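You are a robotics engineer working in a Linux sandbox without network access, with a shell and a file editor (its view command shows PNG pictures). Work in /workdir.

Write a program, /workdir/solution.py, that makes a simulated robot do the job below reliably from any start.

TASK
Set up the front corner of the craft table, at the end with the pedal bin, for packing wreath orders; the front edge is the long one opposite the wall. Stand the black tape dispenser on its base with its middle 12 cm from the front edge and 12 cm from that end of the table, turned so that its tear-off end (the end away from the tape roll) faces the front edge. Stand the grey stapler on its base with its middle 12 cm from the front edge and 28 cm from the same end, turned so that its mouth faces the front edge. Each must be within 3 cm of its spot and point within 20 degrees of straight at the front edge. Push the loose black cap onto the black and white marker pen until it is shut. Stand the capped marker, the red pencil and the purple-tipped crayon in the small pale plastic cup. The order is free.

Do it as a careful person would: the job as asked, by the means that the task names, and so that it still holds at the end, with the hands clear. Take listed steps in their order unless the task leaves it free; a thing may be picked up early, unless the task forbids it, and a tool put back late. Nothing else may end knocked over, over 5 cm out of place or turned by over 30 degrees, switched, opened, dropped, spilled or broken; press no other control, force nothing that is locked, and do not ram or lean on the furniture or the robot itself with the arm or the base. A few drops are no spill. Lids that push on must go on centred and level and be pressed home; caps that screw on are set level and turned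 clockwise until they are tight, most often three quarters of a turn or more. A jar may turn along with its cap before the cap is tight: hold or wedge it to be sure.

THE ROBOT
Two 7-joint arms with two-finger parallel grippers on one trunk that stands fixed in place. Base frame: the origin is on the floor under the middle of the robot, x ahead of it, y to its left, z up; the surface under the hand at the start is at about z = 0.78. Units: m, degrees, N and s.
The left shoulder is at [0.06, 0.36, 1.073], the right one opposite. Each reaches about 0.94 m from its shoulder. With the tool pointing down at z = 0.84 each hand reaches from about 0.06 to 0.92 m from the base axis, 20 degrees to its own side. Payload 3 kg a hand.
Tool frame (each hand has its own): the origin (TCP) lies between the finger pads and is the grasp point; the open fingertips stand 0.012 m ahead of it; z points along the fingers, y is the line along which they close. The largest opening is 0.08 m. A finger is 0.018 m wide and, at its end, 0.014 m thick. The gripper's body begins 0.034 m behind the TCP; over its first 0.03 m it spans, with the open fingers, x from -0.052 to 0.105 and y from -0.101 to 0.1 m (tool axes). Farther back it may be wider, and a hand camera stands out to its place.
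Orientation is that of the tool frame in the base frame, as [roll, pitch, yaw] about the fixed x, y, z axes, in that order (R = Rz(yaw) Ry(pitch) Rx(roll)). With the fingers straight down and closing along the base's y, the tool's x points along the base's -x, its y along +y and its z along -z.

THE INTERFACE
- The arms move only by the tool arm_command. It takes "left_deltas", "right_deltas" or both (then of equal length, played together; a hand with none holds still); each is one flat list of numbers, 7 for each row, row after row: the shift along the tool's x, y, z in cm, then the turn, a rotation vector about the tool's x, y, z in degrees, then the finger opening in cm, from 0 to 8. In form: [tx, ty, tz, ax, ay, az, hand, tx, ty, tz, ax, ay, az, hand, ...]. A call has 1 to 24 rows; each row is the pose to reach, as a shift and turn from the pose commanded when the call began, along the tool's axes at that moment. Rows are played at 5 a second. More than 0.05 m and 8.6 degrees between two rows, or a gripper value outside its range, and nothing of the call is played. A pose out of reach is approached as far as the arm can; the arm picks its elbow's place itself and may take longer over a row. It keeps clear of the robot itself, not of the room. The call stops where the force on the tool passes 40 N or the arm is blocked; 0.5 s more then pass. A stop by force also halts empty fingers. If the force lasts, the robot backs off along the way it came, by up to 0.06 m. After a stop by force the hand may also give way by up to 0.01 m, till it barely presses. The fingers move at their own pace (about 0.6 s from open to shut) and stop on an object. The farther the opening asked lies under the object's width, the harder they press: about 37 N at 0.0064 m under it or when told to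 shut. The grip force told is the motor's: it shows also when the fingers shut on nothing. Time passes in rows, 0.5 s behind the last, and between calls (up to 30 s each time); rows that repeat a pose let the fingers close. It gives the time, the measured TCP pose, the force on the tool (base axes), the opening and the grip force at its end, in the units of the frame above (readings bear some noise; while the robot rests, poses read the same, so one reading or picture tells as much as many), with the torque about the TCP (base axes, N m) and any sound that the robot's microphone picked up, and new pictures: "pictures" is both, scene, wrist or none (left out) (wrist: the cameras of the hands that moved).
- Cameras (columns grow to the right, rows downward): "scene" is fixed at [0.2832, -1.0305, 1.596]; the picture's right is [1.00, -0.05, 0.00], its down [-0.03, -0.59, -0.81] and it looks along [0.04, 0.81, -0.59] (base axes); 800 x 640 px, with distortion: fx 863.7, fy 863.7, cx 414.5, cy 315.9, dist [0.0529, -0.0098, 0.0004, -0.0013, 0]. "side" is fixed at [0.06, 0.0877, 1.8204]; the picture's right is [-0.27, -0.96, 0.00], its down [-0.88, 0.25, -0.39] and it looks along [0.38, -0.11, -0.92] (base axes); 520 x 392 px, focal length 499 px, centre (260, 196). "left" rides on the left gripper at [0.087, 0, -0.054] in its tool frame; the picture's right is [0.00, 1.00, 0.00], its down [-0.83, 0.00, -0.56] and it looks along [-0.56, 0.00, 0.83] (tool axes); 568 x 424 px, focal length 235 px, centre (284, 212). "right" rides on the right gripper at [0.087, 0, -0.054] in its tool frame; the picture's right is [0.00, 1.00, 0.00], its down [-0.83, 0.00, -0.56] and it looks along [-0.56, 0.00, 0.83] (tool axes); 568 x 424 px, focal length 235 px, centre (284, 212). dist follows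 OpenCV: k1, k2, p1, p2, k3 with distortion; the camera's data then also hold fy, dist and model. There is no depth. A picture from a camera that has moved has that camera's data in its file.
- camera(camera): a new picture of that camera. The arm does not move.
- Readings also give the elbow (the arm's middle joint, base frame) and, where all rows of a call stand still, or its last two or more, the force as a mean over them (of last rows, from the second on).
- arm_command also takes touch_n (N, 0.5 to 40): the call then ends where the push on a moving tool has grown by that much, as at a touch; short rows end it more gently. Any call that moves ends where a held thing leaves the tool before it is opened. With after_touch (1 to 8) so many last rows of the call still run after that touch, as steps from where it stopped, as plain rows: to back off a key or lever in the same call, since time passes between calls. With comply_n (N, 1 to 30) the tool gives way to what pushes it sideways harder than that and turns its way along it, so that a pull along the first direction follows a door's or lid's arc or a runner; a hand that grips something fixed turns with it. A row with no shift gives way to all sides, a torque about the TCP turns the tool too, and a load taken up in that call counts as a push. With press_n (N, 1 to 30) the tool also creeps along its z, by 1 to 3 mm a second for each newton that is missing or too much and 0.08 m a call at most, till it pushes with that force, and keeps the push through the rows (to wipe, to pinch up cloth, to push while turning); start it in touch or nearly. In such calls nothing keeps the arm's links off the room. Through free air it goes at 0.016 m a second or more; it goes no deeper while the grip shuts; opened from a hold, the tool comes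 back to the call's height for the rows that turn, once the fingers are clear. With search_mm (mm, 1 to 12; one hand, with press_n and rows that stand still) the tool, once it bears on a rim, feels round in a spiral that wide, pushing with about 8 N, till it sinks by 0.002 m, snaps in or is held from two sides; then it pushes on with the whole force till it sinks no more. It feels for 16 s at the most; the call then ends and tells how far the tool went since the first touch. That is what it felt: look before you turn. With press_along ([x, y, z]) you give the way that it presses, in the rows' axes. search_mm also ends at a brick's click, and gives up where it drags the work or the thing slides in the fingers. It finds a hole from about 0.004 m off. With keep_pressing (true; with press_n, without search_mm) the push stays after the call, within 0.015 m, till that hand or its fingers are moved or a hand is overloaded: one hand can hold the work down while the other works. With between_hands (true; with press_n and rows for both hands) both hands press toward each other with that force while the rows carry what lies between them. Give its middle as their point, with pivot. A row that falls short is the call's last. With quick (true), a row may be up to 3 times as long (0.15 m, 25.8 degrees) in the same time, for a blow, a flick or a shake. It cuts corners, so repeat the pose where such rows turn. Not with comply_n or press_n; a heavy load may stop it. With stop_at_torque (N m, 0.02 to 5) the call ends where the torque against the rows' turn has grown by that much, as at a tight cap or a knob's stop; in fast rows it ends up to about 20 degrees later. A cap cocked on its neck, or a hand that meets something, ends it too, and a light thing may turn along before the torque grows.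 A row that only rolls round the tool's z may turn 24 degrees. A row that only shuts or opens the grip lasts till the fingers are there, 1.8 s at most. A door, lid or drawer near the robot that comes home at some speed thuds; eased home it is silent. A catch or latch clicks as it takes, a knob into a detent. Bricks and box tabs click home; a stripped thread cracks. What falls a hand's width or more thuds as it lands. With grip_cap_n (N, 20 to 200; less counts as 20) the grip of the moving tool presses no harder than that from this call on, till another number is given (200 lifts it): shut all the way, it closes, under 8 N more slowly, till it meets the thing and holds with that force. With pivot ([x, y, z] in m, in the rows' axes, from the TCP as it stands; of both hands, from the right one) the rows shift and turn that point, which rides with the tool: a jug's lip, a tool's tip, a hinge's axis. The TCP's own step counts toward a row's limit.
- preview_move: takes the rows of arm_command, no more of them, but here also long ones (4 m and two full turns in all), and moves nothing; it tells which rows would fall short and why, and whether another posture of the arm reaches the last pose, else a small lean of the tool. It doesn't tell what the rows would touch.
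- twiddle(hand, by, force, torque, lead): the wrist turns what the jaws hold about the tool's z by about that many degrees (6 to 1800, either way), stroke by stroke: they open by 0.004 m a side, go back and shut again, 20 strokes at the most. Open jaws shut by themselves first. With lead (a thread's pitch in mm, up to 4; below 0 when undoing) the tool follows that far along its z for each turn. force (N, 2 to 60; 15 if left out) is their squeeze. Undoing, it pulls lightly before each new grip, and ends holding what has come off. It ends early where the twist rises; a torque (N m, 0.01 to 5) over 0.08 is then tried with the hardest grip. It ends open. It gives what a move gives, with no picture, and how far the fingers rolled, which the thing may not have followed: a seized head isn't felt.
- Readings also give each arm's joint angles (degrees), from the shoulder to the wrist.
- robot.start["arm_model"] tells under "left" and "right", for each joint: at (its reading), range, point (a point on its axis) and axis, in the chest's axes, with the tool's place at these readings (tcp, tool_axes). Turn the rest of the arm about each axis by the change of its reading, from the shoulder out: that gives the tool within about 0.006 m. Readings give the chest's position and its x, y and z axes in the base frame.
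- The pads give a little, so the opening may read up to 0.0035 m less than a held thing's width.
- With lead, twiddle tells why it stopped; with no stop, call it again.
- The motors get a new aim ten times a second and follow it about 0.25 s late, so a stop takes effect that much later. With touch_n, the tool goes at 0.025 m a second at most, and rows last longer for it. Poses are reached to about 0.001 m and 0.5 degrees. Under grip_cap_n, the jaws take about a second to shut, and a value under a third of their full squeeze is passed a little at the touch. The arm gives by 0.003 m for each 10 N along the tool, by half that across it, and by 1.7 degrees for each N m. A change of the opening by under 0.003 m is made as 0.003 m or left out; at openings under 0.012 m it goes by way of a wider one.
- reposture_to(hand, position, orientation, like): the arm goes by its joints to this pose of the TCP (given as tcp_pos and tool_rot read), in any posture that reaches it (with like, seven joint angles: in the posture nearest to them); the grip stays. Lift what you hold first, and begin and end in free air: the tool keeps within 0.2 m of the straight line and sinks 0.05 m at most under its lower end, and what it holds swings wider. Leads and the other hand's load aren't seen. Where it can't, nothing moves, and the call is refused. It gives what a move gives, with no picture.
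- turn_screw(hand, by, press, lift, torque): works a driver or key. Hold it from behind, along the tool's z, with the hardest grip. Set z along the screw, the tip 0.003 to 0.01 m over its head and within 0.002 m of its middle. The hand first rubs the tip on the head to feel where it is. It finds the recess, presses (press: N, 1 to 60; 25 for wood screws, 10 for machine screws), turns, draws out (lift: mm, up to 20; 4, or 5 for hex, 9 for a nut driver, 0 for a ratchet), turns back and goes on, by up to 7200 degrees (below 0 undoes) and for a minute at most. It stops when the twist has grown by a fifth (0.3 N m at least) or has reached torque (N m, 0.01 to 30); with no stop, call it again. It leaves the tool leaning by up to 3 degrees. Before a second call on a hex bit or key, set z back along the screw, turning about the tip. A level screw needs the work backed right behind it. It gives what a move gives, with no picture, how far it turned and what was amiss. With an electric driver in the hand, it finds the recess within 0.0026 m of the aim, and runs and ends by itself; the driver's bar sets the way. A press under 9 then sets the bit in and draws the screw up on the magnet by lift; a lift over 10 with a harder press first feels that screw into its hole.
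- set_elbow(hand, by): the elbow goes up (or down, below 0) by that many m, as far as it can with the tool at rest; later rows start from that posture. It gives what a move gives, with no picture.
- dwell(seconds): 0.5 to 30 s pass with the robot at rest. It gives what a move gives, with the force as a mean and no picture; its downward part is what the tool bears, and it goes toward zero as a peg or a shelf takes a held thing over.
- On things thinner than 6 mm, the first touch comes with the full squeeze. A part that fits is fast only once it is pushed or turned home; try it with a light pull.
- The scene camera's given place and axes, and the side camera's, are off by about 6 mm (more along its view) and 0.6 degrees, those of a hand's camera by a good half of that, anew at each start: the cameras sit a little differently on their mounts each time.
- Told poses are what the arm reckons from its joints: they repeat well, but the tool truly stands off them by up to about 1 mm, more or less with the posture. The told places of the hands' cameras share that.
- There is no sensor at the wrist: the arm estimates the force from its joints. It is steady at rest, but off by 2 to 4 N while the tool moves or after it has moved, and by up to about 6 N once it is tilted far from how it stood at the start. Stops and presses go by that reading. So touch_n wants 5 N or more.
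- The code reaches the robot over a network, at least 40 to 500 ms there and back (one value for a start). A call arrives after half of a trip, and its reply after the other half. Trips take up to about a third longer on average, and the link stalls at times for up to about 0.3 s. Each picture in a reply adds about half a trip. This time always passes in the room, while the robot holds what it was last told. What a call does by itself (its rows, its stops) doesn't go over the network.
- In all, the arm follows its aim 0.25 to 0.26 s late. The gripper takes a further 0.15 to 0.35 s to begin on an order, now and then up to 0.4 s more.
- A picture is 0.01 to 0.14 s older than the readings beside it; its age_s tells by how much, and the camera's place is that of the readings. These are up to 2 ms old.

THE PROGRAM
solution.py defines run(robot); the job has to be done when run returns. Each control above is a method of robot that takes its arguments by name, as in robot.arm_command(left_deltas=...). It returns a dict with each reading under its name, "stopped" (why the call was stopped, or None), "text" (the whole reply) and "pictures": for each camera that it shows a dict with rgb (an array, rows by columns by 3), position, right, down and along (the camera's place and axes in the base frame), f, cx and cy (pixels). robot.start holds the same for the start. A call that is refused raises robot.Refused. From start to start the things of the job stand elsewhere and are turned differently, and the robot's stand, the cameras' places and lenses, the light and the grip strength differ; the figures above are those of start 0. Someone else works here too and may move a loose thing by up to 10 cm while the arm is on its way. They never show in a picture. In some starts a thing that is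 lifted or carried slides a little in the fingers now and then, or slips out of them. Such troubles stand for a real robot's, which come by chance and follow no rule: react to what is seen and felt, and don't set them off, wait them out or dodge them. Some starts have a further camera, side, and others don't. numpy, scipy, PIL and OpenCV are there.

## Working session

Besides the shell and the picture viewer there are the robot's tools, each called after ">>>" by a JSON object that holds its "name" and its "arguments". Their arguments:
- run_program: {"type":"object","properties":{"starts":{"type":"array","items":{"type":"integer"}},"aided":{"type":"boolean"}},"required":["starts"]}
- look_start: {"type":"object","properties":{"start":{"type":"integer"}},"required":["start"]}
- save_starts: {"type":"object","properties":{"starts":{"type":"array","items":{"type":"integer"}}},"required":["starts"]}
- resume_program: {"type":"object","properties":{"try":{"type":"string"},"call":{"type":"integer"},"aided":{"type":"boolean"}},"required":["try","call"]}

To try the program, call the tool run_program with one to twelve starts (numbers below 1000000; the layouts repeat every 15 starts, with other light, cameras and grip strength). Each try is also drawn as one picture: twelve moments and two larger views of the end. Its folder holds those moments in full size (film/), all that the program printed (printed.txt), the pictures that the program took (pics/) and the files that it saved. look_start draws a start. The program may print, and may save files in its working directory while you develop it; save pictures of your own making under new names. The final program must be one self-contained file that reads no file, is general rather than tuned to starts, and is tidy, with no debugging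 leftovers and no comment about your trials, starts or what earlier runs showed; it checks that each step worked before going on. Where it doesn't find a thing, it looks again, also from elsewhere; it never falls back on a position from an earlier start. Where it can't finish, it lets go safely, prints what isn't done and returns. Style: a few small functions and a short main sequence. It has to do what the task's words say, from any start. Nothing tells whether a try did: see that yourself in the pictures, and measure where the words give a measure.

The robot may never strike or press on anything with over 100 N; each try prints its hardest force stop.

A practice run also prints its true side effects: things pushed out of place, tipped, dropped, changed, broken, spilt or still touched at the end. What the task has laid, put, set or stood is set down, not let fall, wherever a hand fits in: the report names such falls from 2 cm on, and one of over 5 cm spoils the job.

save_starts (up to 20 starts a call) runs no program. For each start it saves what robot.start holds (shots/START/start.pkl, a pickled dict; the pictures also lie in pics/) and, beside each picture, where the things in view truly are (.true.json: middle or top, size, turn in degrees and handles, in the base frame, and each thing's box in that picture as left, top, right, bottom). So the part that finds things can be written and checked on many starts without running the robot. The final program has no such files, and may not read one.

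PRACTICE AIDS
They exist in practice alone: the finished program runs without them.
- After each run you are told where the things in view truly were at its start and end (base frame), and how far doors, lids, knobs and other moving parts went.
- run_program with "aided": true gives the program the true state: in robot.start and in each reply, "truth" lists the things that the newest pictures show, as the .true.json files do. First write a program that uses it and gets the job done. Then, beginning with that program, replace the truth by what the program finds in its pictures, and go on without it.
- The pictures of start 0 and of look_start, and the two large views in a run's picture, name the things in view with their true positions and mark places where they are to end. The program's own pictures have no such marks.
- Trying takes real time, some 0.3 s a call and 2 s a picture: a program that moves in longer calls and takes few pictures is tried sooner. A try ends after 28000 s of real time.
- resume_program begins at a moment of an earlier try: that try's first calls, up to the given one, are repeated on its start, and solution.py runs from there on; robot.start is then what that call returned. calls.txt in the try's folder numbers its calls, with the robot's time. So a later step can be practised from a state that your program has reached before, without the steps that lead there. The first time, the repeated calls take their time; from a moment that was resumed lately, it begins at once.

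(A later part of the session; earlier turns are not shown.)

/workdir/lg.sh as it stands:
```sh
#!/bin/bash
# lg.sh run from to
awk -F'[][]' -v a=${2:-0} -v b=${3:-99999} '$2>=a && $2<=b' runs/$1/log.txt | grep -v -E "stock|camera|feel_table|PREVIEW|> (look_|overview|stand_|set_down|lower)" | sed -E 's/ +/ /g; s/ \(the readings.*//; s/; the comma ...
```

```bash
cd /workdir
W=150 ./lg.sh 016_start9 200 250 | grep -v -E "> fetch|grip " | head -30; echo; W=150 ./lg.sh 016_start12 225 470 | grep -v -E "> fetch|grip |in cup capp|> survey|> let_go" | head -64; W=200 ./lg.sh 016_start11 | grep -B4 -A6 STOP | tail -32
```

```text
[207] find cup True 0.72 err mm [-0.7, 1.7, -0.2] az 0 tilt 0 true 22.0 0
[212] find cup True 0.79 err mm [-1.4, 1.0, -0.2] az 0 tilt 0 true 22.0 0
[212] in cup capped marker True [0.63, 0.7] err mm [0.1, 0.3, -3.0] az -96 tilt 25 true -176.0 29
[212] in cup crayon False False err mm [-0.8, 1.2, -2.2] az 174 tilt 0 true 124.0 90
[217] find cup True 0.59 err mm [-0.9, 3.2, -0.2] az 0 tilt 0 true 22.0 0
[217] in cup crayon False False err mm [-0.3, 3.4, -2.2] az 174 tilt 0 true 124.0 90
[217] SETBACK no hand has room and reach for it
[217] > let_go
[219] > survey
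[244] find cup True 0.71 err mm [-0.7, 1.7, -0.2] az 0 tilt 0 true 22.0 0
[249] find cup True 0.79 err mm [-0.9, 0.6, -0.2] az 0 tilt 0 true 22.0 0
[249] in cup capped marker True [0.66, 0.7] err mm [0.6, -0.1, -3.0] az -97 tilt 25 true -176.0 29
[249] in cup crayon False False err mm [-0.3, 0.8, -2.2] az 174 tilt 0 true 124.0 90

[229] find cup True 0.76 err mm [-1.5, -1.0, -0.2] az 0 tilt 0 true 101.0 0
[229] in cup crayon True [0.57, 0.45] err mm [-0.9, 2.7, 0.3] az 75 tilt 23 true -97.0 109
[233] approach left [ 0.464 0.131 0.874 92.328 -10. ] j [ 26 6 3 147 22 23 -78]
[234] find pencil True 0.79 err mm [-0.2, -1.9, -0.5] az 92 tilt 90 true 92.0 0
[237] feel left left mm 0.2 F [ 0.6 -0.4 1.4]
[240] SETBACK the fingers missed the pencil
[245] truth pencil [0.56, 0.072, 0.784] 91.0 108 pic 33
[265] find cup True 0.73 err mm [-1.2, 0.1, -0.2] az 0 tilt 0 true 101.0 0
[272] find cup True 0.75 err mm [-1.7, -1.0, -0.2] az 0 tilt 0 true 101.0 0
[272] in cup crayon True [0.63, 0.42] err mm [-2.0, 0.4, -0.5] az -95 tilt 25 true -97.0 109
[274] approach left [ 0.557 0.127 0.874 91.611 -10. ] j [ 12 17 12 131 12 29 -74]
[275] find pencil True 0.78 err mm [0.2, -2.1, -0.5] az 91 tilt 90 true 91.0 108
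[278] feel left left mm 0.3 F [1.8 0.5 3.2]
[282] approach left [ 0.679 0.12 1.006 270. 56. ] j [ 19 23 -10 106 70 65 59]
[283] truth pencil [0.679, 0.131, 0.956] -89.0 96 pic 42
[283] find cup True 0.68 err mm [1.3, -1.4, -0.2] az 0 tilt 0 true 101.0 0
[287] feel left left mm 9.6 F [-1.1 -1.3 5.6]
[288] truth pencil [0.761, 0.015, 0.87] -35.0 90 pic 43
[288] find cup False 0.39 err mm [0.3, -1.4, -0.2] az 0 tilt 0 true 101.0 0
[295] truth pencil [0.748, 0.013, 0.869] -171.0 99 pic 44
[295] find cup True 0.71 err mm [0.0, -1.6, -0.2] az 0 tilt 0 true 101.0 0
[300] find cup True 0.71 err mm [-1.5, -0.8, -0.2] az 0 tilt 0 true 101.0 0
[300] in cup crayon True [0.59, 0.42] err mm [-1.1, 3.5, 0.8] az 73 tilt 21 true -97.0 109
[300] in cup pencil False False err mm [11.3, 2.1, -1.2] az -180 tilt 0 true -171.0 99
[303] REFUSED reposture_to it found no way there; nothing moved {'position': [0.77, -0.04, 1.08], 'orientation': [180.0, -0.2, -60.0]}
[306] find cup False 0.5 err mm [-1.5, -0.8, -0.2] az 0 tilt 0 true 101.0 0
[306] SETBACK the cup is not where it was
[333] find cup True 0.69 err mm [-1.5, 0.3, -0.2] az 0 tilt 0 true 101.0 0
[340] find cup True 0.71 err mm [-1.7, -0.5, -0.2] az 0 tilt 0 true 101.0 0
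[340] in cup crayon True [0.61, 0.45] err mm [-0.5, 3.7, 1.0] az 87 tilt 20 true -97.0 109
[340] in cup pencil False False err mm [11.1, 2.4, -1.2] az -180 tilt 0 true -171.0 99
[343] REFUSED reposture_to it found no way there; nothing moved {'position': [0.77, -0.04, 1.08], 'orientation': [180.0, -0.2, -60.0]}
[346] find cup True 0.54 err mm [-1.2, 1.8, -0.2] az 0 tilt 0 true 101.0 0
[346] in cup pencil False False err mm [11.6, 4.7, -1.2] az -180 tilt 0 true -171.0 99
[346] SETBACK no hand has room and reach for it
[371] find cup True 0.69 err mm [-1.5, -0.1, -0.2] az 0 tilt 0 true 101.0 0
[378] find cup True 0.71 err mm [-1.5, -0.8, -0.2] az 0 tilt 0 true 101.0 0
[378] in cup crayon True [0.63, 0.41] err mm [-1.5, 0.7, -0.6] az -96 tilt 25 true -97.0 109
[378] in cup pencil False False err mm [11.3, 2.1, -1.2] az -180 tilt 0 true -171.0 99
[381] REFUSED reposture_to it found no way there; nothing moved {'position': [0.77, -0.04, 1.08], 'orientation': [180.0, -0.2, -60.0]}
[384] find cup True 0.53 err mm [-1.0, 1.8, -0.2] az 0 tilt 0 true 101.0 0
[384] in cup pencil False False err mm [11.8, 4.7, -1.2] az -180 tilt 0 true -171.0 99
[384] SETBACK no hand has room and reach for it
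[409] find cup True 0.7 err mm [-1.5, 0.3, -0.2] az 0 tilt 0 true 101.0 0
[416] find cup True 0.71 err mm [-1.5, -1.0, -0.2] az 0 tilt 0 true 101.0 0
[416] in cup crayon True [0.61, 0.41] err mm [-1.5, 0.2, -0.6] az -93 tilt 25 true -97.0 109
[416] in cup pencil False False err mm [11.3, 1.9, -1.2] az -180 tilt 0 true -171.0 99
[419] REFUSED reposture_to it found no way there; nothing moved {'position': [0.77, -0.04, 1.08], 'orientation': [180.0, -0.2, -60.0]}
[422] find cup True 0.54 err mm [-1.0, 1.2, -0.2] az 0 tilt 0 true 101.0 0
[422] in cup pencil False False err mm [11.8, 4.1, -1.2] az -180 tilt 0 true -171.0 99
[422] SETBACK no hand has room and reach for it
[447] find cup True 0.69 err mm [-1.5, 0.3, -0.2] az 0 tilt 0 true 101.0 0
[454] find cup True 0.71 err mm [-1.7, -0.7, -0.2] az 0 tilt 0 true 101.0 0
[454] in cup crayon True [0.63, 0.39] err mm [-2.2, 1.3, -0.1] az -97 tilt 24 true -97.0 109
[454] in cup pencil False False err mm [11.1, 2.3, -1.2] az -180 tilt 0 true -171.0 99
[457] REFUSED reposture_to it found no way there; nothing moved {'position': [0.77, -0.04, 1.08], 'orientation': [180.0, -0.2, -60.0]}
[460] find cup False 0.51 err mm [-1.7, -0.7, -0.2] az 0 tilt 0 true 101.0 0
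[460] SETBACK the cup is not where it was
[72] HEARD snap
[72] STOP stopped in row 10 (right hand): it sank and bears again, or is held from two sides
[73] grip left 0.041999999999999996 0.0418
[75] truth marker [0.448, -0.009, 0.87] -173.0 42 pic 11
[75] truth cap [0.448, -0.045, 0.909] -23.0 43 pic 11
[75] check capped marker before [-3.9 67.2] -84.3 after [-1.5 69. ] -90.0 tilt 42 true [-2.1 68.4] 42
[79] approach right [ 0.585 -0.167 0.992 255. -10.526] j [-23 6 42 127 7 42 -61]
[80] truth marker [0.589, -0.152, 0.925] 174.0 11 pic 12
--
[128] approach left [ 0.399 0.304 0.906 89.257 0. ] j [ 11 -17 -2 166 -1 31 -81]
[129] find stapler True 0.72 err mm [-0.5, 0.4, -16.2] az 90 tilt 90 true -90.0 0
[132] feel left left mm 0.5 F [-0.3 -1.6 0.4]
[133] grip left 0 0.0353
[135] STOP stopped in row 7 (left hand): the held thing left the tool
[136] grip left 0.061 0.0614
[136] SETBACK the stapler slipped out of the fingers
[136] > let_go
[138] > survey
[141] truth stapler [0.399, 0.23, 0.796] -73.0 0 pic 23
[161] find cup True 0.77 err mm [-3.0, 0.5, -0.2] az 0 tilt 0 true 1.0 0
--
[187] find stapler True 0.64 err mm [0.0, 3.5, -16.2] az -176 tilt 90 true -1.0 0
[187] > fetch crayon
[191] approach left [ 0.502 0.315 0.874 145.524 -10. ] j [ -4 3 11 154 16 15 -43]
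[192] find crayon True 0.82 err mm [1.3, -1.1, -0.2] az -34 tilt 90 true -35.0 0
[195] STOP stopped in row 5 (left hand): the force on the tool passed its limit at 40 N
[195] feel left left mm 1.0 F [-0.3 -0.3 -0.1]
[196] grip left 0 0.0067
[198] approach left [ 0.621 0.015 0.948 255. 56.21 ] j [ 14 29 6 104 64 63 54]
[199] truth crayon [0.622, 0.019, 0.915] 75.0 66 pic 36
[199] find cup True 0.73 err mm [0.7, 0.3, -0.2] az 0 tilt 0 true 1.0 0
[202] feel left left mm 10.0 F [1.3 3.2 2.9]
```

```bash
cd /workdir && ls && cat build.sh && wc -l src/*
```

```text
__pycache__
build.sh
cal.py
data.py
dev.py
dev_inhand.py
dev_short.py
e1.py
e10.py
e2.py
e3.py
e4.py
e5.py
e6.py
e7.py
e8.py
e9.py
ec.py
eh.py
eh2.py
eh3.py
eh4.py
es.py
es2.py
ev.py
exp_survey.py
final.py
kin.py
lg.sh
lib0.py
lib1.py
m1.txt
m2.txt
maps.py
mock.py
mont.py
pics
plan.py
prep.py
rect.py
runs
shots
show.py
solution.py
src
src_ctx3
st.py
start0
stats.py
sub.py
t1.py
t2.py
t3.py
t4.py
t5.py
t6.py
tables.pkl
v
x_lying.py
#!/bin/bash
cd /workdir; cat src/*.py > final.py
if [ "$1" = final ]; then cp final.py solution.py; else cat final.py dev.py $1 > solution.py; fi
python3 -m py_compile solution.py && wc -l final.py
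   47 src/00_head.py
   81 src/10_shapes.py
  259 src/20_vision.py
   93 src/30_reach.py
  163 src/40_table.py
  221 src/50_hand.py
  324 src/60_steps.py
   57 src/90_main.py
 1245 total
```

```bash
cd /workdir && cat src/00_head.py src/10_shapes.py src/20_vision.py
```

```text
"""Set up the craft table's corner: tape dispenser, stapler, and three pens in the cup."""
from collections import namedtuple
from contextlib import suppress
from itertools import product

import cv2
import numpy as np
from scipy.ndimage import map_coordinates, maximum_filter1d
from scipy.spatial import KDTree
from scipy.spatial.transform import Rotation

UP = np.array([0.0, 0.0, 1.0])
CAMERA = np.array([0.0866, 0, -0.0537])         # a hand camera's nominal place and axes in the tool frame
CAMERA_AXES = np.array([[0, 1, 0], [-0.8271, 0, -0.562], [-0.562, 0, 0.8271]])
FINGERTIPS = 0.0125                             # how far they stand ahead of the TCP
Place = namedtuple('Place', 'origin axis')      # where a shape is: its origin and its +x


class Setback(Exception):
    """A step did not work; it may be tried again after a fresh look."""


class NoRoom(Setback):
    """No hand has room and reach for a step."""


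def level(degrees):
    """Horizontal unit vector with this azimuth."""
    angle = np.radians(degrees)
    return np.stack([np.cos(angle), np.sin(angle), 0 * angle], -1)


def azimuth(vector):
    return np.degrees(np.arctan2(vector[1], vector[0]))


def wrap(degrees):
    return (degrees + 180) % 360 - 180


def placed(points, place):
    """Points of a shape, moved to a place."""
    x, y, z = place.axis + [1e-9, 0, 0]
    flat = np.hypot(x, y)
    return place.origin + points @ np.array([place.axis, [-y / flat, x / flat, 0], [-z * x / flat, -z * y / flat, flat]])


# ---------------------------------------------------------------- shapes
# A shape is a list of (colour, convex point set), listed from underneath to on top.
# Its +x is its front: the tear-off end, the mouth, the nib, the point, the cap's mouth.

def turned(*profile):
    """Solid of revolution about x, from (x, radius) pairs in mm."""
    a = np.linspace(0, 2 * np.pi, 24, endpoint=False)
    return np.vstack([np.c_[np.full_like(a, x), r * np.cos(a), r * np.sin(a)] for x, r in profile]) / 1000


def extruded(half_width, *outline, y=0):
    """Prism along y, from (x, z) pairs in mm."""
    return np.array([(x, y + side * half_width, z) for x, z in outline for side in (-1, 1)]) / 1000


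def disc(x, z, radius):
    return [(x + radius * np.cos(a), z + radius * np.sin(a)) for a in np.linspace(0, 2 * np.pi, 16, endpoint=False)]


SHAPES = {
    'dispenser': [
        ('black', extruded(28, (-75, 0), (-74, 26), (-64, 36), (-33, 50), (0, 37), (30, 32), (30, 0))),
        ('black', extruded(28, (30, 0), (30, 32), (75, 32), (75, 0))),
        ('black', extruded(28, (48, 32), (57, 55), (71, 55), (75, 48), (75, 32))),
        ('tape', extruded(9.5, *[p for p in disc(-29, 42, 29.5) if p[1] > 50])),
        ('tape', extruded(9.5, (-25, 71.5), (66, 56)))],
    'stapler': [
        ('black', extruded(18.5, (-73, 0), (-73, 9), (73, 9), (73, 0))),
        ('any', extruded(10, (29, 9), (62, 9))),
        ('any', extruded(10, (-40, 22), (66, 33), (66, 42), (-40, 30))),
        ('black', extruded(12, (-70, 9), (-70, 27), (-39, 29), (-39, 9))),
        ('grey', np.vstack([extruded(17, (-62, 27), (-62, 37), (0, 48), (56, 51), (58, 42)),
                            extruded(10, (-72, 26), (-72, 38), (-55, 45), (0, 55), (45, 57), (67, 53), (69, 43))]))],
    'marker': [
        ('black', turned((50, 1.6), (60, 1.6))),
        ('black', turned((30, 5.4), (50, 5.4))),
        ('white', turned((-60, 7.5), (-58, 9), (-37, 9))),
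        ('black', turned((-37, 9), (-6.5, 9))),
        ('white', turned((-6.5, 9), (30, 9)))],
    'cap': [('black', turned((-22.5, 9), (22.5, 9))), ('gloss', turned((-22.5, 9)))],
    'pencil': [
        ('any', turned((73, 3.5), (86, 0.5))),
        ('pink', turned((-86, 3.4), (-77, 3.4))),
        ('metal', turned((-77, 3.7), (-63, 3.7))),
        ('red', turned((-63, 3.7), (73, 3.7)))],
    'crayon': [
        ('purple', turned((-46, 3.8), (-41, 3.8))),
        ('purple', turned((29, 3.7), (46, 1.6))),
        ('white', turned((-41, 4), (29, 4)))],
    'cup': [
        ('pale', turned((0, 23.5), (60, 27.8))),
        ('rim', turned((60, 27.8))),
        ('hollow', turned((60, 25)))],
}
SHAPES['capped marker'] = SHAPES['marker'][2:] + [('black', turned((30, 9), (75, 9)))]
SHAPES['fallen cap'] = [('gloss', turned((-22.5, 9), (22.5, 9)))]
PENS = ('capped marker', 'crayon', 'pencil')
WIDTH = {name: 2 * max(points[:, 1].max() for _, points in shape) for name, shape in SHAPES.items()}
OPENING = {name: min(0.08, width + 0.024) for name, width in WIDTH.items()}
ENDS = {name: (min(points[:, 0].min() for _, points in shape), max(points[:, 0].max() for _, points in shape))
        for name, shape in SHAPES.items()}
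# The gripper's body, its camera and the wrist, in the tool frame.
BODY = [extruded(102, (x, z), (x + 11, z)) for x, z in ((-22, -34), (0, -34), (11, -34), (-33, -60), (22, -60), (-33, -100), (22, -100))]
BODY += [extruded(20, (-52, -39), (-52, -80), (-30, -39)), extruded(28, (70, -38), (105, -38), (105, -78), (30, -50))]
BODY += [turned((-220, 50), (-100, 47))[:, ::-1]]


def fingers(opening):
    """The two fingers in the tool frame."""
    profiles = ([(0, 12), (14, 12), (15, -6), (0, -6)], [(9, -6), (17, -6), (27, -30), (27, -45), (4, -45)])
    return [np.array([(x, side * (500 * opening + y), z) for x in (-9, 9) for y, z in profile]) / 1000
            for profile in profiles for side in (-1, 1)]


def filled(solids, spacing):
    """Points all over some convex point sets, about this far apart."""
    points = np.vstack([np.linspace(*solid[np.array(np.triu_indices(len(solid)))], 50).reshape(-1, 3) for solid in solids])
    return points[np.unique(np.rint(points / spacing) @ [1, 1e3, 1e6], return_index=True)[1]]


CLOUDS = {name: filled([points for _, points in shape], 0.003) for name, shape in SHAPES.items()}

# Height of a resting shape's origin, and of what shows of it from above.
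REST = dict(dispenser=0, stapler=0, marker=0.009, cap=0.0225, pencil=0.0037, crayon=0.004, cup=0)
TOP = dict(dispenser=0.055, stapler=0.045, marker=0.009, cap=0.04, pencil=0.004, crayon=0.004, cup=0.06)
for heights in (REST, TOP):
    heights.update(dict.fromkeys(['capped marker', 'fallen cap'], heights['marker']))
UPRIGHT = dict(cup=UP, cap=-UP)
# The edges of a finger's black pad that the hand's camera sees, in mm; y counts from the pad's face.
PAD_OUTLINE = [(8.1, 0.9, 10.5), (8.1, 9.9, 10.5), (8.1, 10, -3.6), (-11.4, 10, -3.6), (-11.4, 2, -3.6)]


def resting(name, x, y, heading, table_z):
    return Place(np.array([x, y, table_z + REST[name]]), UPRIGHT.get(name, level(heading)))


# ---------------------------------------------------------------- seeing

SURE, LIKELY, EXPECTED = 0.75, 0.62, 0.5      # matches; the last will do where a thing is expected


def above(value, edge, softness):
    return 0.5 + 0.5 * np.tanh((value - edge) / (2 * softness))


def colour_maps(rgb):
    """How much each pixel looks like each colour, judged against the table's wood in the same picture."""
    logs = np.log(cv2.GaussianBlur(rgb.astype(np.float32), (0, 0), 0.7) + 6)
    light, warm = logs.mean(2), logs[..., 0] - logs[..., 2]
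    green = logs[..., 1] - (logs[..., 0] + logs[..., 2]) / 2
    wood = (warm > 0.4) & (abs(green - 0.04) < 0.1) & (light > 3.8)
    if wood.sum() < 500:
        raise Setback('no table in the picture')
    wood &= warm > np.percentile(warm[wood], 85) - 0.15        # the floor's wood is duller
    warm, green = warm - np.median(warm[wood]), green - np.median(green[wood])
    light -= np.median(light[wood])
    wood = ((abs(warm) < 0.2) & (abs(green) < 0.06) & (light > -0.7)).astype(np.float32)
    light -= cv2.GaussianBlur(light * wood, (0, 0), 20) / (cv2.GaussianBlur(wood, (0, 0), 20) + 1e-3)
    plain = above(green, -0.11, 0.02) * above(-green, -0.04, 0.015)
    neutral = above(-warm, 0.25, 0.05) * plain
    black = above(-light - 0.3 * np.minimum(warm, 0), 0.5, 0.08) * above(green, -0.15, 0.03)
    wood = above(warm, -0.17, 0.05) * above(-abs(green), -0.05, 0.012) * (1 - black)
    return dict(
        black=black, wood=wood, glow=warm + light / 2,
        gloss=np.maximum(black, above(-warm, 0.3, 0.05) * plain * above(-light, 0.15, 0.05)),
        flat=np.maximum(wood, plain * above(-warm, 0, 0.05) * (cv2.erode(light, np.ones((5, 5))) < 0.15)),
        void=above(-light, 1.9, 0.1),
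        white=neutral * above(light, -0.05, 0.08),
        grey=above(-warm, 0.42, 0.05) * plain * (1 - black),
        metal=above(-warm, 0.15, 0.05) * above(green, -0.13, 0.02),
        tape=above(green, 0.04, 0.012) * above(warm, -0.4, 0.05) * (1 - black),
        red=above(-green, 0.14, 0.035) * above(warm, 0, 0.06) * above(-light, 0.1, 0.07),
        pink=above(-green, 0.06, 0.02) * above(warm, -0.3, 0.06) * above(light, -0.3, 0.07),
        purple=above(-green, 0.1, 0.025) * above(-warm, 0.18, 0.05),
        pale=above(-warm, 0.12, 0.04) * plain * above(light, -0.55, 0.08),
        rim=neutral * above(light - cv2.GaussianBlur(light, (0, 0), 3), 0.04, 0.04),
        hollow=neutral * above(-light, -0.1, 0.08))


def paint(outlines, size, margin):
    """Label picture: 1.. for the convex outlines in order, and the next number for a margin round them."""
    labels = np.zeros(size, np.uint8)
    for number, outline in enumerate(outlines, 1):
        cv2.fillConvexPoly(labels, cv2.convexHull(np.round(outline * 16).astype(np.int32)), number, shift=4)
    if margin:
        grown = cv2.dilate(labels, cv2.getStructuringElement(cv2.MORPH_ELLIPSE, (2 * margin + 1,) * 2))
        labels[(labels == 0) & (grown > 0)] = len(outlines) + 1
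    return labels


def part_weights(shape, areas):
    """Small parts count for more than their area; the margin counts for a third."""
    weights = np.sqrt(areas[:-1]) * [colour != 'any' for colour, _ in shape]
    return np.append(weights / (weights.sum() + 1e-9) * 2 / 3, 1 / 3)


def climb(score, steps, halvings=4, at=0):
    """Pattern search for the best score. Gives it and its arguments."""
    at = at + np.zeros(len(steps))
    best = score(at)
    for size in 0.5 ** np.arange(halvings + 1):
        for _ in range(10):
            before = best
            for move in size * np.vstack([np.diag(steps), -np.diag(steps)]):
                value = score(at + move)
                if value > best:
                    best, at = value, at + move
            if best == before:
                break
    return best, at


class View:
    """A hand camera's picture, in which shapes are looked for."""
    ZOOM = 2

    def __init__(self, picture, shift):
        self.origin = picture['position'] + shift
        self.axes = np.array([picture['right'], picture['down'], picture['along']])
        self.focal = picture['f'] * self.ZOOM
        self.centre = np.array([picture['cx'], picture['cy']]) * self.ZOOM - 0.5
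        self.maps = {colour: cv2.resize(values, None, fx=self.ZOOM, fy=self.ZOOM)
                     for colour, values in colour_maps(picture['rgb']).items()}
        self.size = self.maps['wood'].shape
        self.shades = cv2.resize(cv2.GaussianBlur(np.sqrt(picture['rgb'], dtype=np.float32), (0, 0), 0.6), self.size[::-1])
        self.clear = np.ones(self.size, np.float32)

    def screen(self, solids):
        """Leave out of account what these convex point sets hide."""
        self.clear[self.covered(solids, 10)] = 0

    def project(self, points):
        seen = (points - self.origin) @ self.axes.T
        return self.centre + self.focal * seen[..., :2] / np.maximum(seen[..., 2:], 0.01)

    def covered(self, solids, margin):
        """The pixels that these convex point sets cover, with a margin."""
        return paint([self.project(points) for points in solids], self.size, margin) > 0

    def layers(self, shape):
        """The map that each part of a shape, and last its margin, should light up."""
        own = tuple(sorted({colour for colour, _ in shape} - {'any'}))
        if own not in self.maps:
            self.maps[own] = (self.maps['wood'] + 1 - np.max([self.maps[colour] for colour in own], 0)) / 2
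        return [self.maps.get(colour, self.clear) for colour, _ in shape] + [self.maps[own]]

    def match(self, shape, place):
        """From 0 to 1, how well the picture shows this shape at this place. Hidden parts count as doubtful."""
        outlines = [self.project(placed(points, place)) for _, points in shape]
        corners = np.vstack(outlines)
        low, high = np.floor(corners.min(0)).astype(int) - 9, np.ceil(corners.max(0)).astype(int) + 9
        (left, top), (right, bottom) = np.maximum(low, 0), np.minimum(high, self.size[::-1])
        if right <= left or bottom <= top or np.prod(high - low) > 2e6:
            return 0.0
        labels = paint([outline - low for outline in outlines], (high - low)[::-1], 8)
        areas = np.bincount(labels.ravel(), minlength=len(shape) + 2)[1:]
        window = np.s_[top:bottom, left:right]
        labels = labels[top - low[1]:bottom - low[1], left - low[0]:right - low[0]] * (self.clear[window] > 0)
        gains = [(layer[window][labels == number] - 0.35).sum() for number, layer in enumerate(self.layers(shape), 1)]
        means = 0.35 + gains / np.maximum(areas, 1)
        return float(np.exp(part_weights(shape, areas) @ np.log(means + 0.1)) - 0.1)

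    def tracer(self, shape, place):
        """A function that tells, from 0 to 1, how well the edges that a shape shows at a place fit at places close by."""
        solids = sorted((points for _, points in shape), key=lambda points: np.linalg.norm(placed(points, place) - self.origin, axis=1).min())
        hidden, edges = np.uint8(self.clear == 0), []
        for points in solids:
            pixels = self.project(placed(points, place))
            ring = points[cv2.convexHull(np.float32(pixels), returnPoints=False).ravel()]
            for a, b in zip(ring, np.roll(ring, 1, 0)):
                count = int(np.sqrt(np.linalg.norm(b - a) / 0.001)) + 1
                spots = a + np.outer(np.arange(0.5, count), b - a) / count
                seen = self.project(placed(np.vstack([a, b, spots]), place))
                free = map_coordinates(hidden, seen[2:, ::-1].T, order=0, cval=1) == 0
                across = (seen[1] - seen[0])[::-1] * [1, -1]
                edges += [(*spot, *across / np.linalg.norm(across)) for spot in spots[free]]
            hidden |= self.covered([placed(points, place)], 0)
        spots, across = np.split(np.reshape(edges, (-1, 5)), [3], 1)

        def score(place, reach):
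            pixels = np.float32(self.project(placed(spots, place)) + [reach * across, -reach * across])
            steps = np.linalg.norm(np.diff(cv2.remap(self.shades, pixels, None, cv2.INTER_LINEAR), axis=0), axis=2)
            return float(np.mean(steps / (steps + 1.5)))
        return score if edges else lambda *_: 0.0

    def refine(self, shape, place, halvings=4):
        """Slide and turn a shape on the table till it fits best. Gives (match, place)."""
        along = level(azimuth(place.axis))

        def moved(by):
            turn = Rotation.from_rotvec(UP * by[2:].sum())
            return Place(place.origin + by[0] * along + by[1] * np.cross(UP, along), turn.apply(place.axis))
        steps = [0.004, 0.003] + [0.05] * bool(abs(place.axis[2]) < 0.9)
        best, by = climb(lambda by: self.match(shape, moved(by)), steps, halvings)
        return best, moved(by)

    def plan_view(self, layer, xs, ys, z):
        """A map as it would look from straight above if all lay at height z; rows are x, columns y."""
        pixels = self.project(np.stack(np.broadcast_arrays(xs[:, None], ys, z), -1)).astype(np.float32)
        return cv2.remap(layer, pixels[..., 0], pixels[..., 1], cv2.INTER_LINEAR)

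    def search(self, name, bounds, table_z, cell=0.002):
        """The few best resting places of a thing within (x0, x1, y0, y1), as (match, place), the best first."""
        shape, reach = SHAPES[name], int((np.abs(np.vstack([p for _, p in SHAPES[name]])).max() + 0.012) / cell)
        xs, ys = (np.arange(low - reach * cell, high + reach * cell, cell) for low, high in np.reshape(bounds, (2, 2)))
        plans = [self.plan_view(layer * self.clear, xs, ys, table_z + TOP[name]) for layer in self.layers(shape)]
        headings = [0] if name in UPRIGHT else np.arange(0, 360, 5 if name == 'pencil' else 10)
        votes = []
        for heading in headings:
            outlines = [placed(p, resting(name, 0, 0, heading, 0))[:, 1::-1] / cell + reach for _, p in shape]
            labels = paint(outlines, (2 * reach + 1,) * 2, 3)
            areas = np.bincount(labels.ravel(), minlength=len(shape) + 2)[1:]
            votes.append(sum(weight * np.log(0.1 + cv2.matchTemplate(plan, np.float32((labels == number) / area), cv2.TM_CCORR).clip(0))
                             for number, (plan, weight, area) in enumerate(zip(plans, part_weights(shape, areas), areas), 1) if weight))
        best, turn = np.max(votes, 0), np.argmax(votes, 0)
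        found = []
        for _ in range(3):
            i, j = np.unravel_index(best.argmax(), best.shape)
            for flip in (0,) if name in UPRIGHT else (0, 180):
                guess = resting(name, xs[i + reach], ys[j + reach], headings[turn[i, j]] + flip, table_z)
                found.append(self.refine(shape, guess, 2))
            cv2.circle(best, (int(j), int(i)), 15, -9, -1)
        return sorted(found, key=lambda entry: -entry[0])



def camera_shift(pictures, opening):
    """How far a hand's camera sits off its nominal place (tool frame), judged by the outline of the finger pads."""
    light = np.median([np.log(picture['rgb'].mean(2) + 6) for picture in pictures], 0)
    light = cv2.GaussianBlur(light, (0, 0), 0.8)
    outline = np.array(PAD_OUTLINE) / 1000 + [0, opening / 2, 0]
    line = np.vstack([np.linspace(a, b, 12)[2:-2] for a, b in zip(outline, outline[1:])])
    ahead = np.repeat(np.diff(outline, axis=0), 8, 0) / 100
    line, ahead = np.vstack([line, line * [1, -1, 1]]), np.vstack([ahead, ahead * [-1, 1, -1]])

    def pixels(points):
        seen = (points - CAMERA) @ CAMERA_AXES.T
        return pictures[0]['f'] * seen[..., 1::-1] / seen[..., 2:] + [pictures[0]['cy'] - 0.5, pictures[0]['cx'] - 0.5]
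    outward = (pixels(line + ahead) - pixels(line))[:, ::-1] * [-1, 1]
    outward /= np.linalg.norm(outward, axis=1, keepdims=True)
    best = np.zeros(3)
    for step, gap in ((0.0015, 2.5), (0.0005, 1.5), (0.0001, 1)):
        shifts = best + step * np.array(list(product(range(-8, 9), repeat=3)))
        outside, inside = (map_coordinates(light, (pixels(line - shifts[:, None]) + way * gap * outward).T, order=1)
                           for way in (1, -1))
        best = shifts[np.tanh(2 * (outside - inside)).mean(0).argmax()]
    return best


def find_corner(views, table_z, cell=0.003):
    """The table's front corner at the bin's end (the right one, facing the wall), with the way to the wall as axis."""
    xs, ys = np.arange(0, 1.1, cell), np.arange(-0.9, 0.4, cell)
    rises, seen = 0, 0.5
    for view in views:
        mask, glow, wood = (view.plan_view(layer, xs, ys, table_z)
                            for layer in (view.clear, view.maps['glow'], view.maps['wood']))
        mask = cv2.erode(mask, np.ones((5, 5)))
        rises += mask * [np.tanh(10 * np.gradient(glow, axis=axis)) * np.roll(wood, -2, axis) for axis in (0, 1)]
        seen += mask

    def edge(axis, heading, cells):
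        ray = np.zeros((2 * cells + 1,) * 2, np.float32)
        cv2.line(ray, (cells, cells), np.rint(cells + cells * level(heading)[1::-1]).astype(int), 1)
        return cv2.filter2D(rises[axis] / seen, -1, ray / ray.sum(), borderType=cv2.BORDER_CONSTANT).clip(0)
    found = []
    for heading in np.arange(-20.0, 21):
        strength = (edge(0, heading + 90, 120) ** 2 * edge(1, heading, 120) * edge(1, heading, 12)) ** 0.25
        i, j = np.unravel_index(strength.argmax(), strength.shape)
        found.append((strength[i, j], xs[i], ys[j], heading))
    strength, x, y, heading = max(found)
    return strength, Place(np.array([x, y, table_z]), level(heading))


def carve(views, known, xs, ys, table_z):
    """Heights that other things may have: as high as no view sees the table or the mat through that point."""
    votes = [view.clear * np.where((view.maps['flat'] > 0.5) | view.covered(known, 14), np.float32(-9), 1) for view in views]
    heights = np.zeros((len(xs), len(ys)), np.float32)
    for height in np.arange(0.01, 0.095, 0.01):
        heights[sum(view.plan_view(vote, xs, ys, table_z + height) for view, vote in zip(views, votes)) > 1.5] = height
    return cv2.morphologyEx(heights, cv2.MORPH_OPEN, np.ones((7, 7)))
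```

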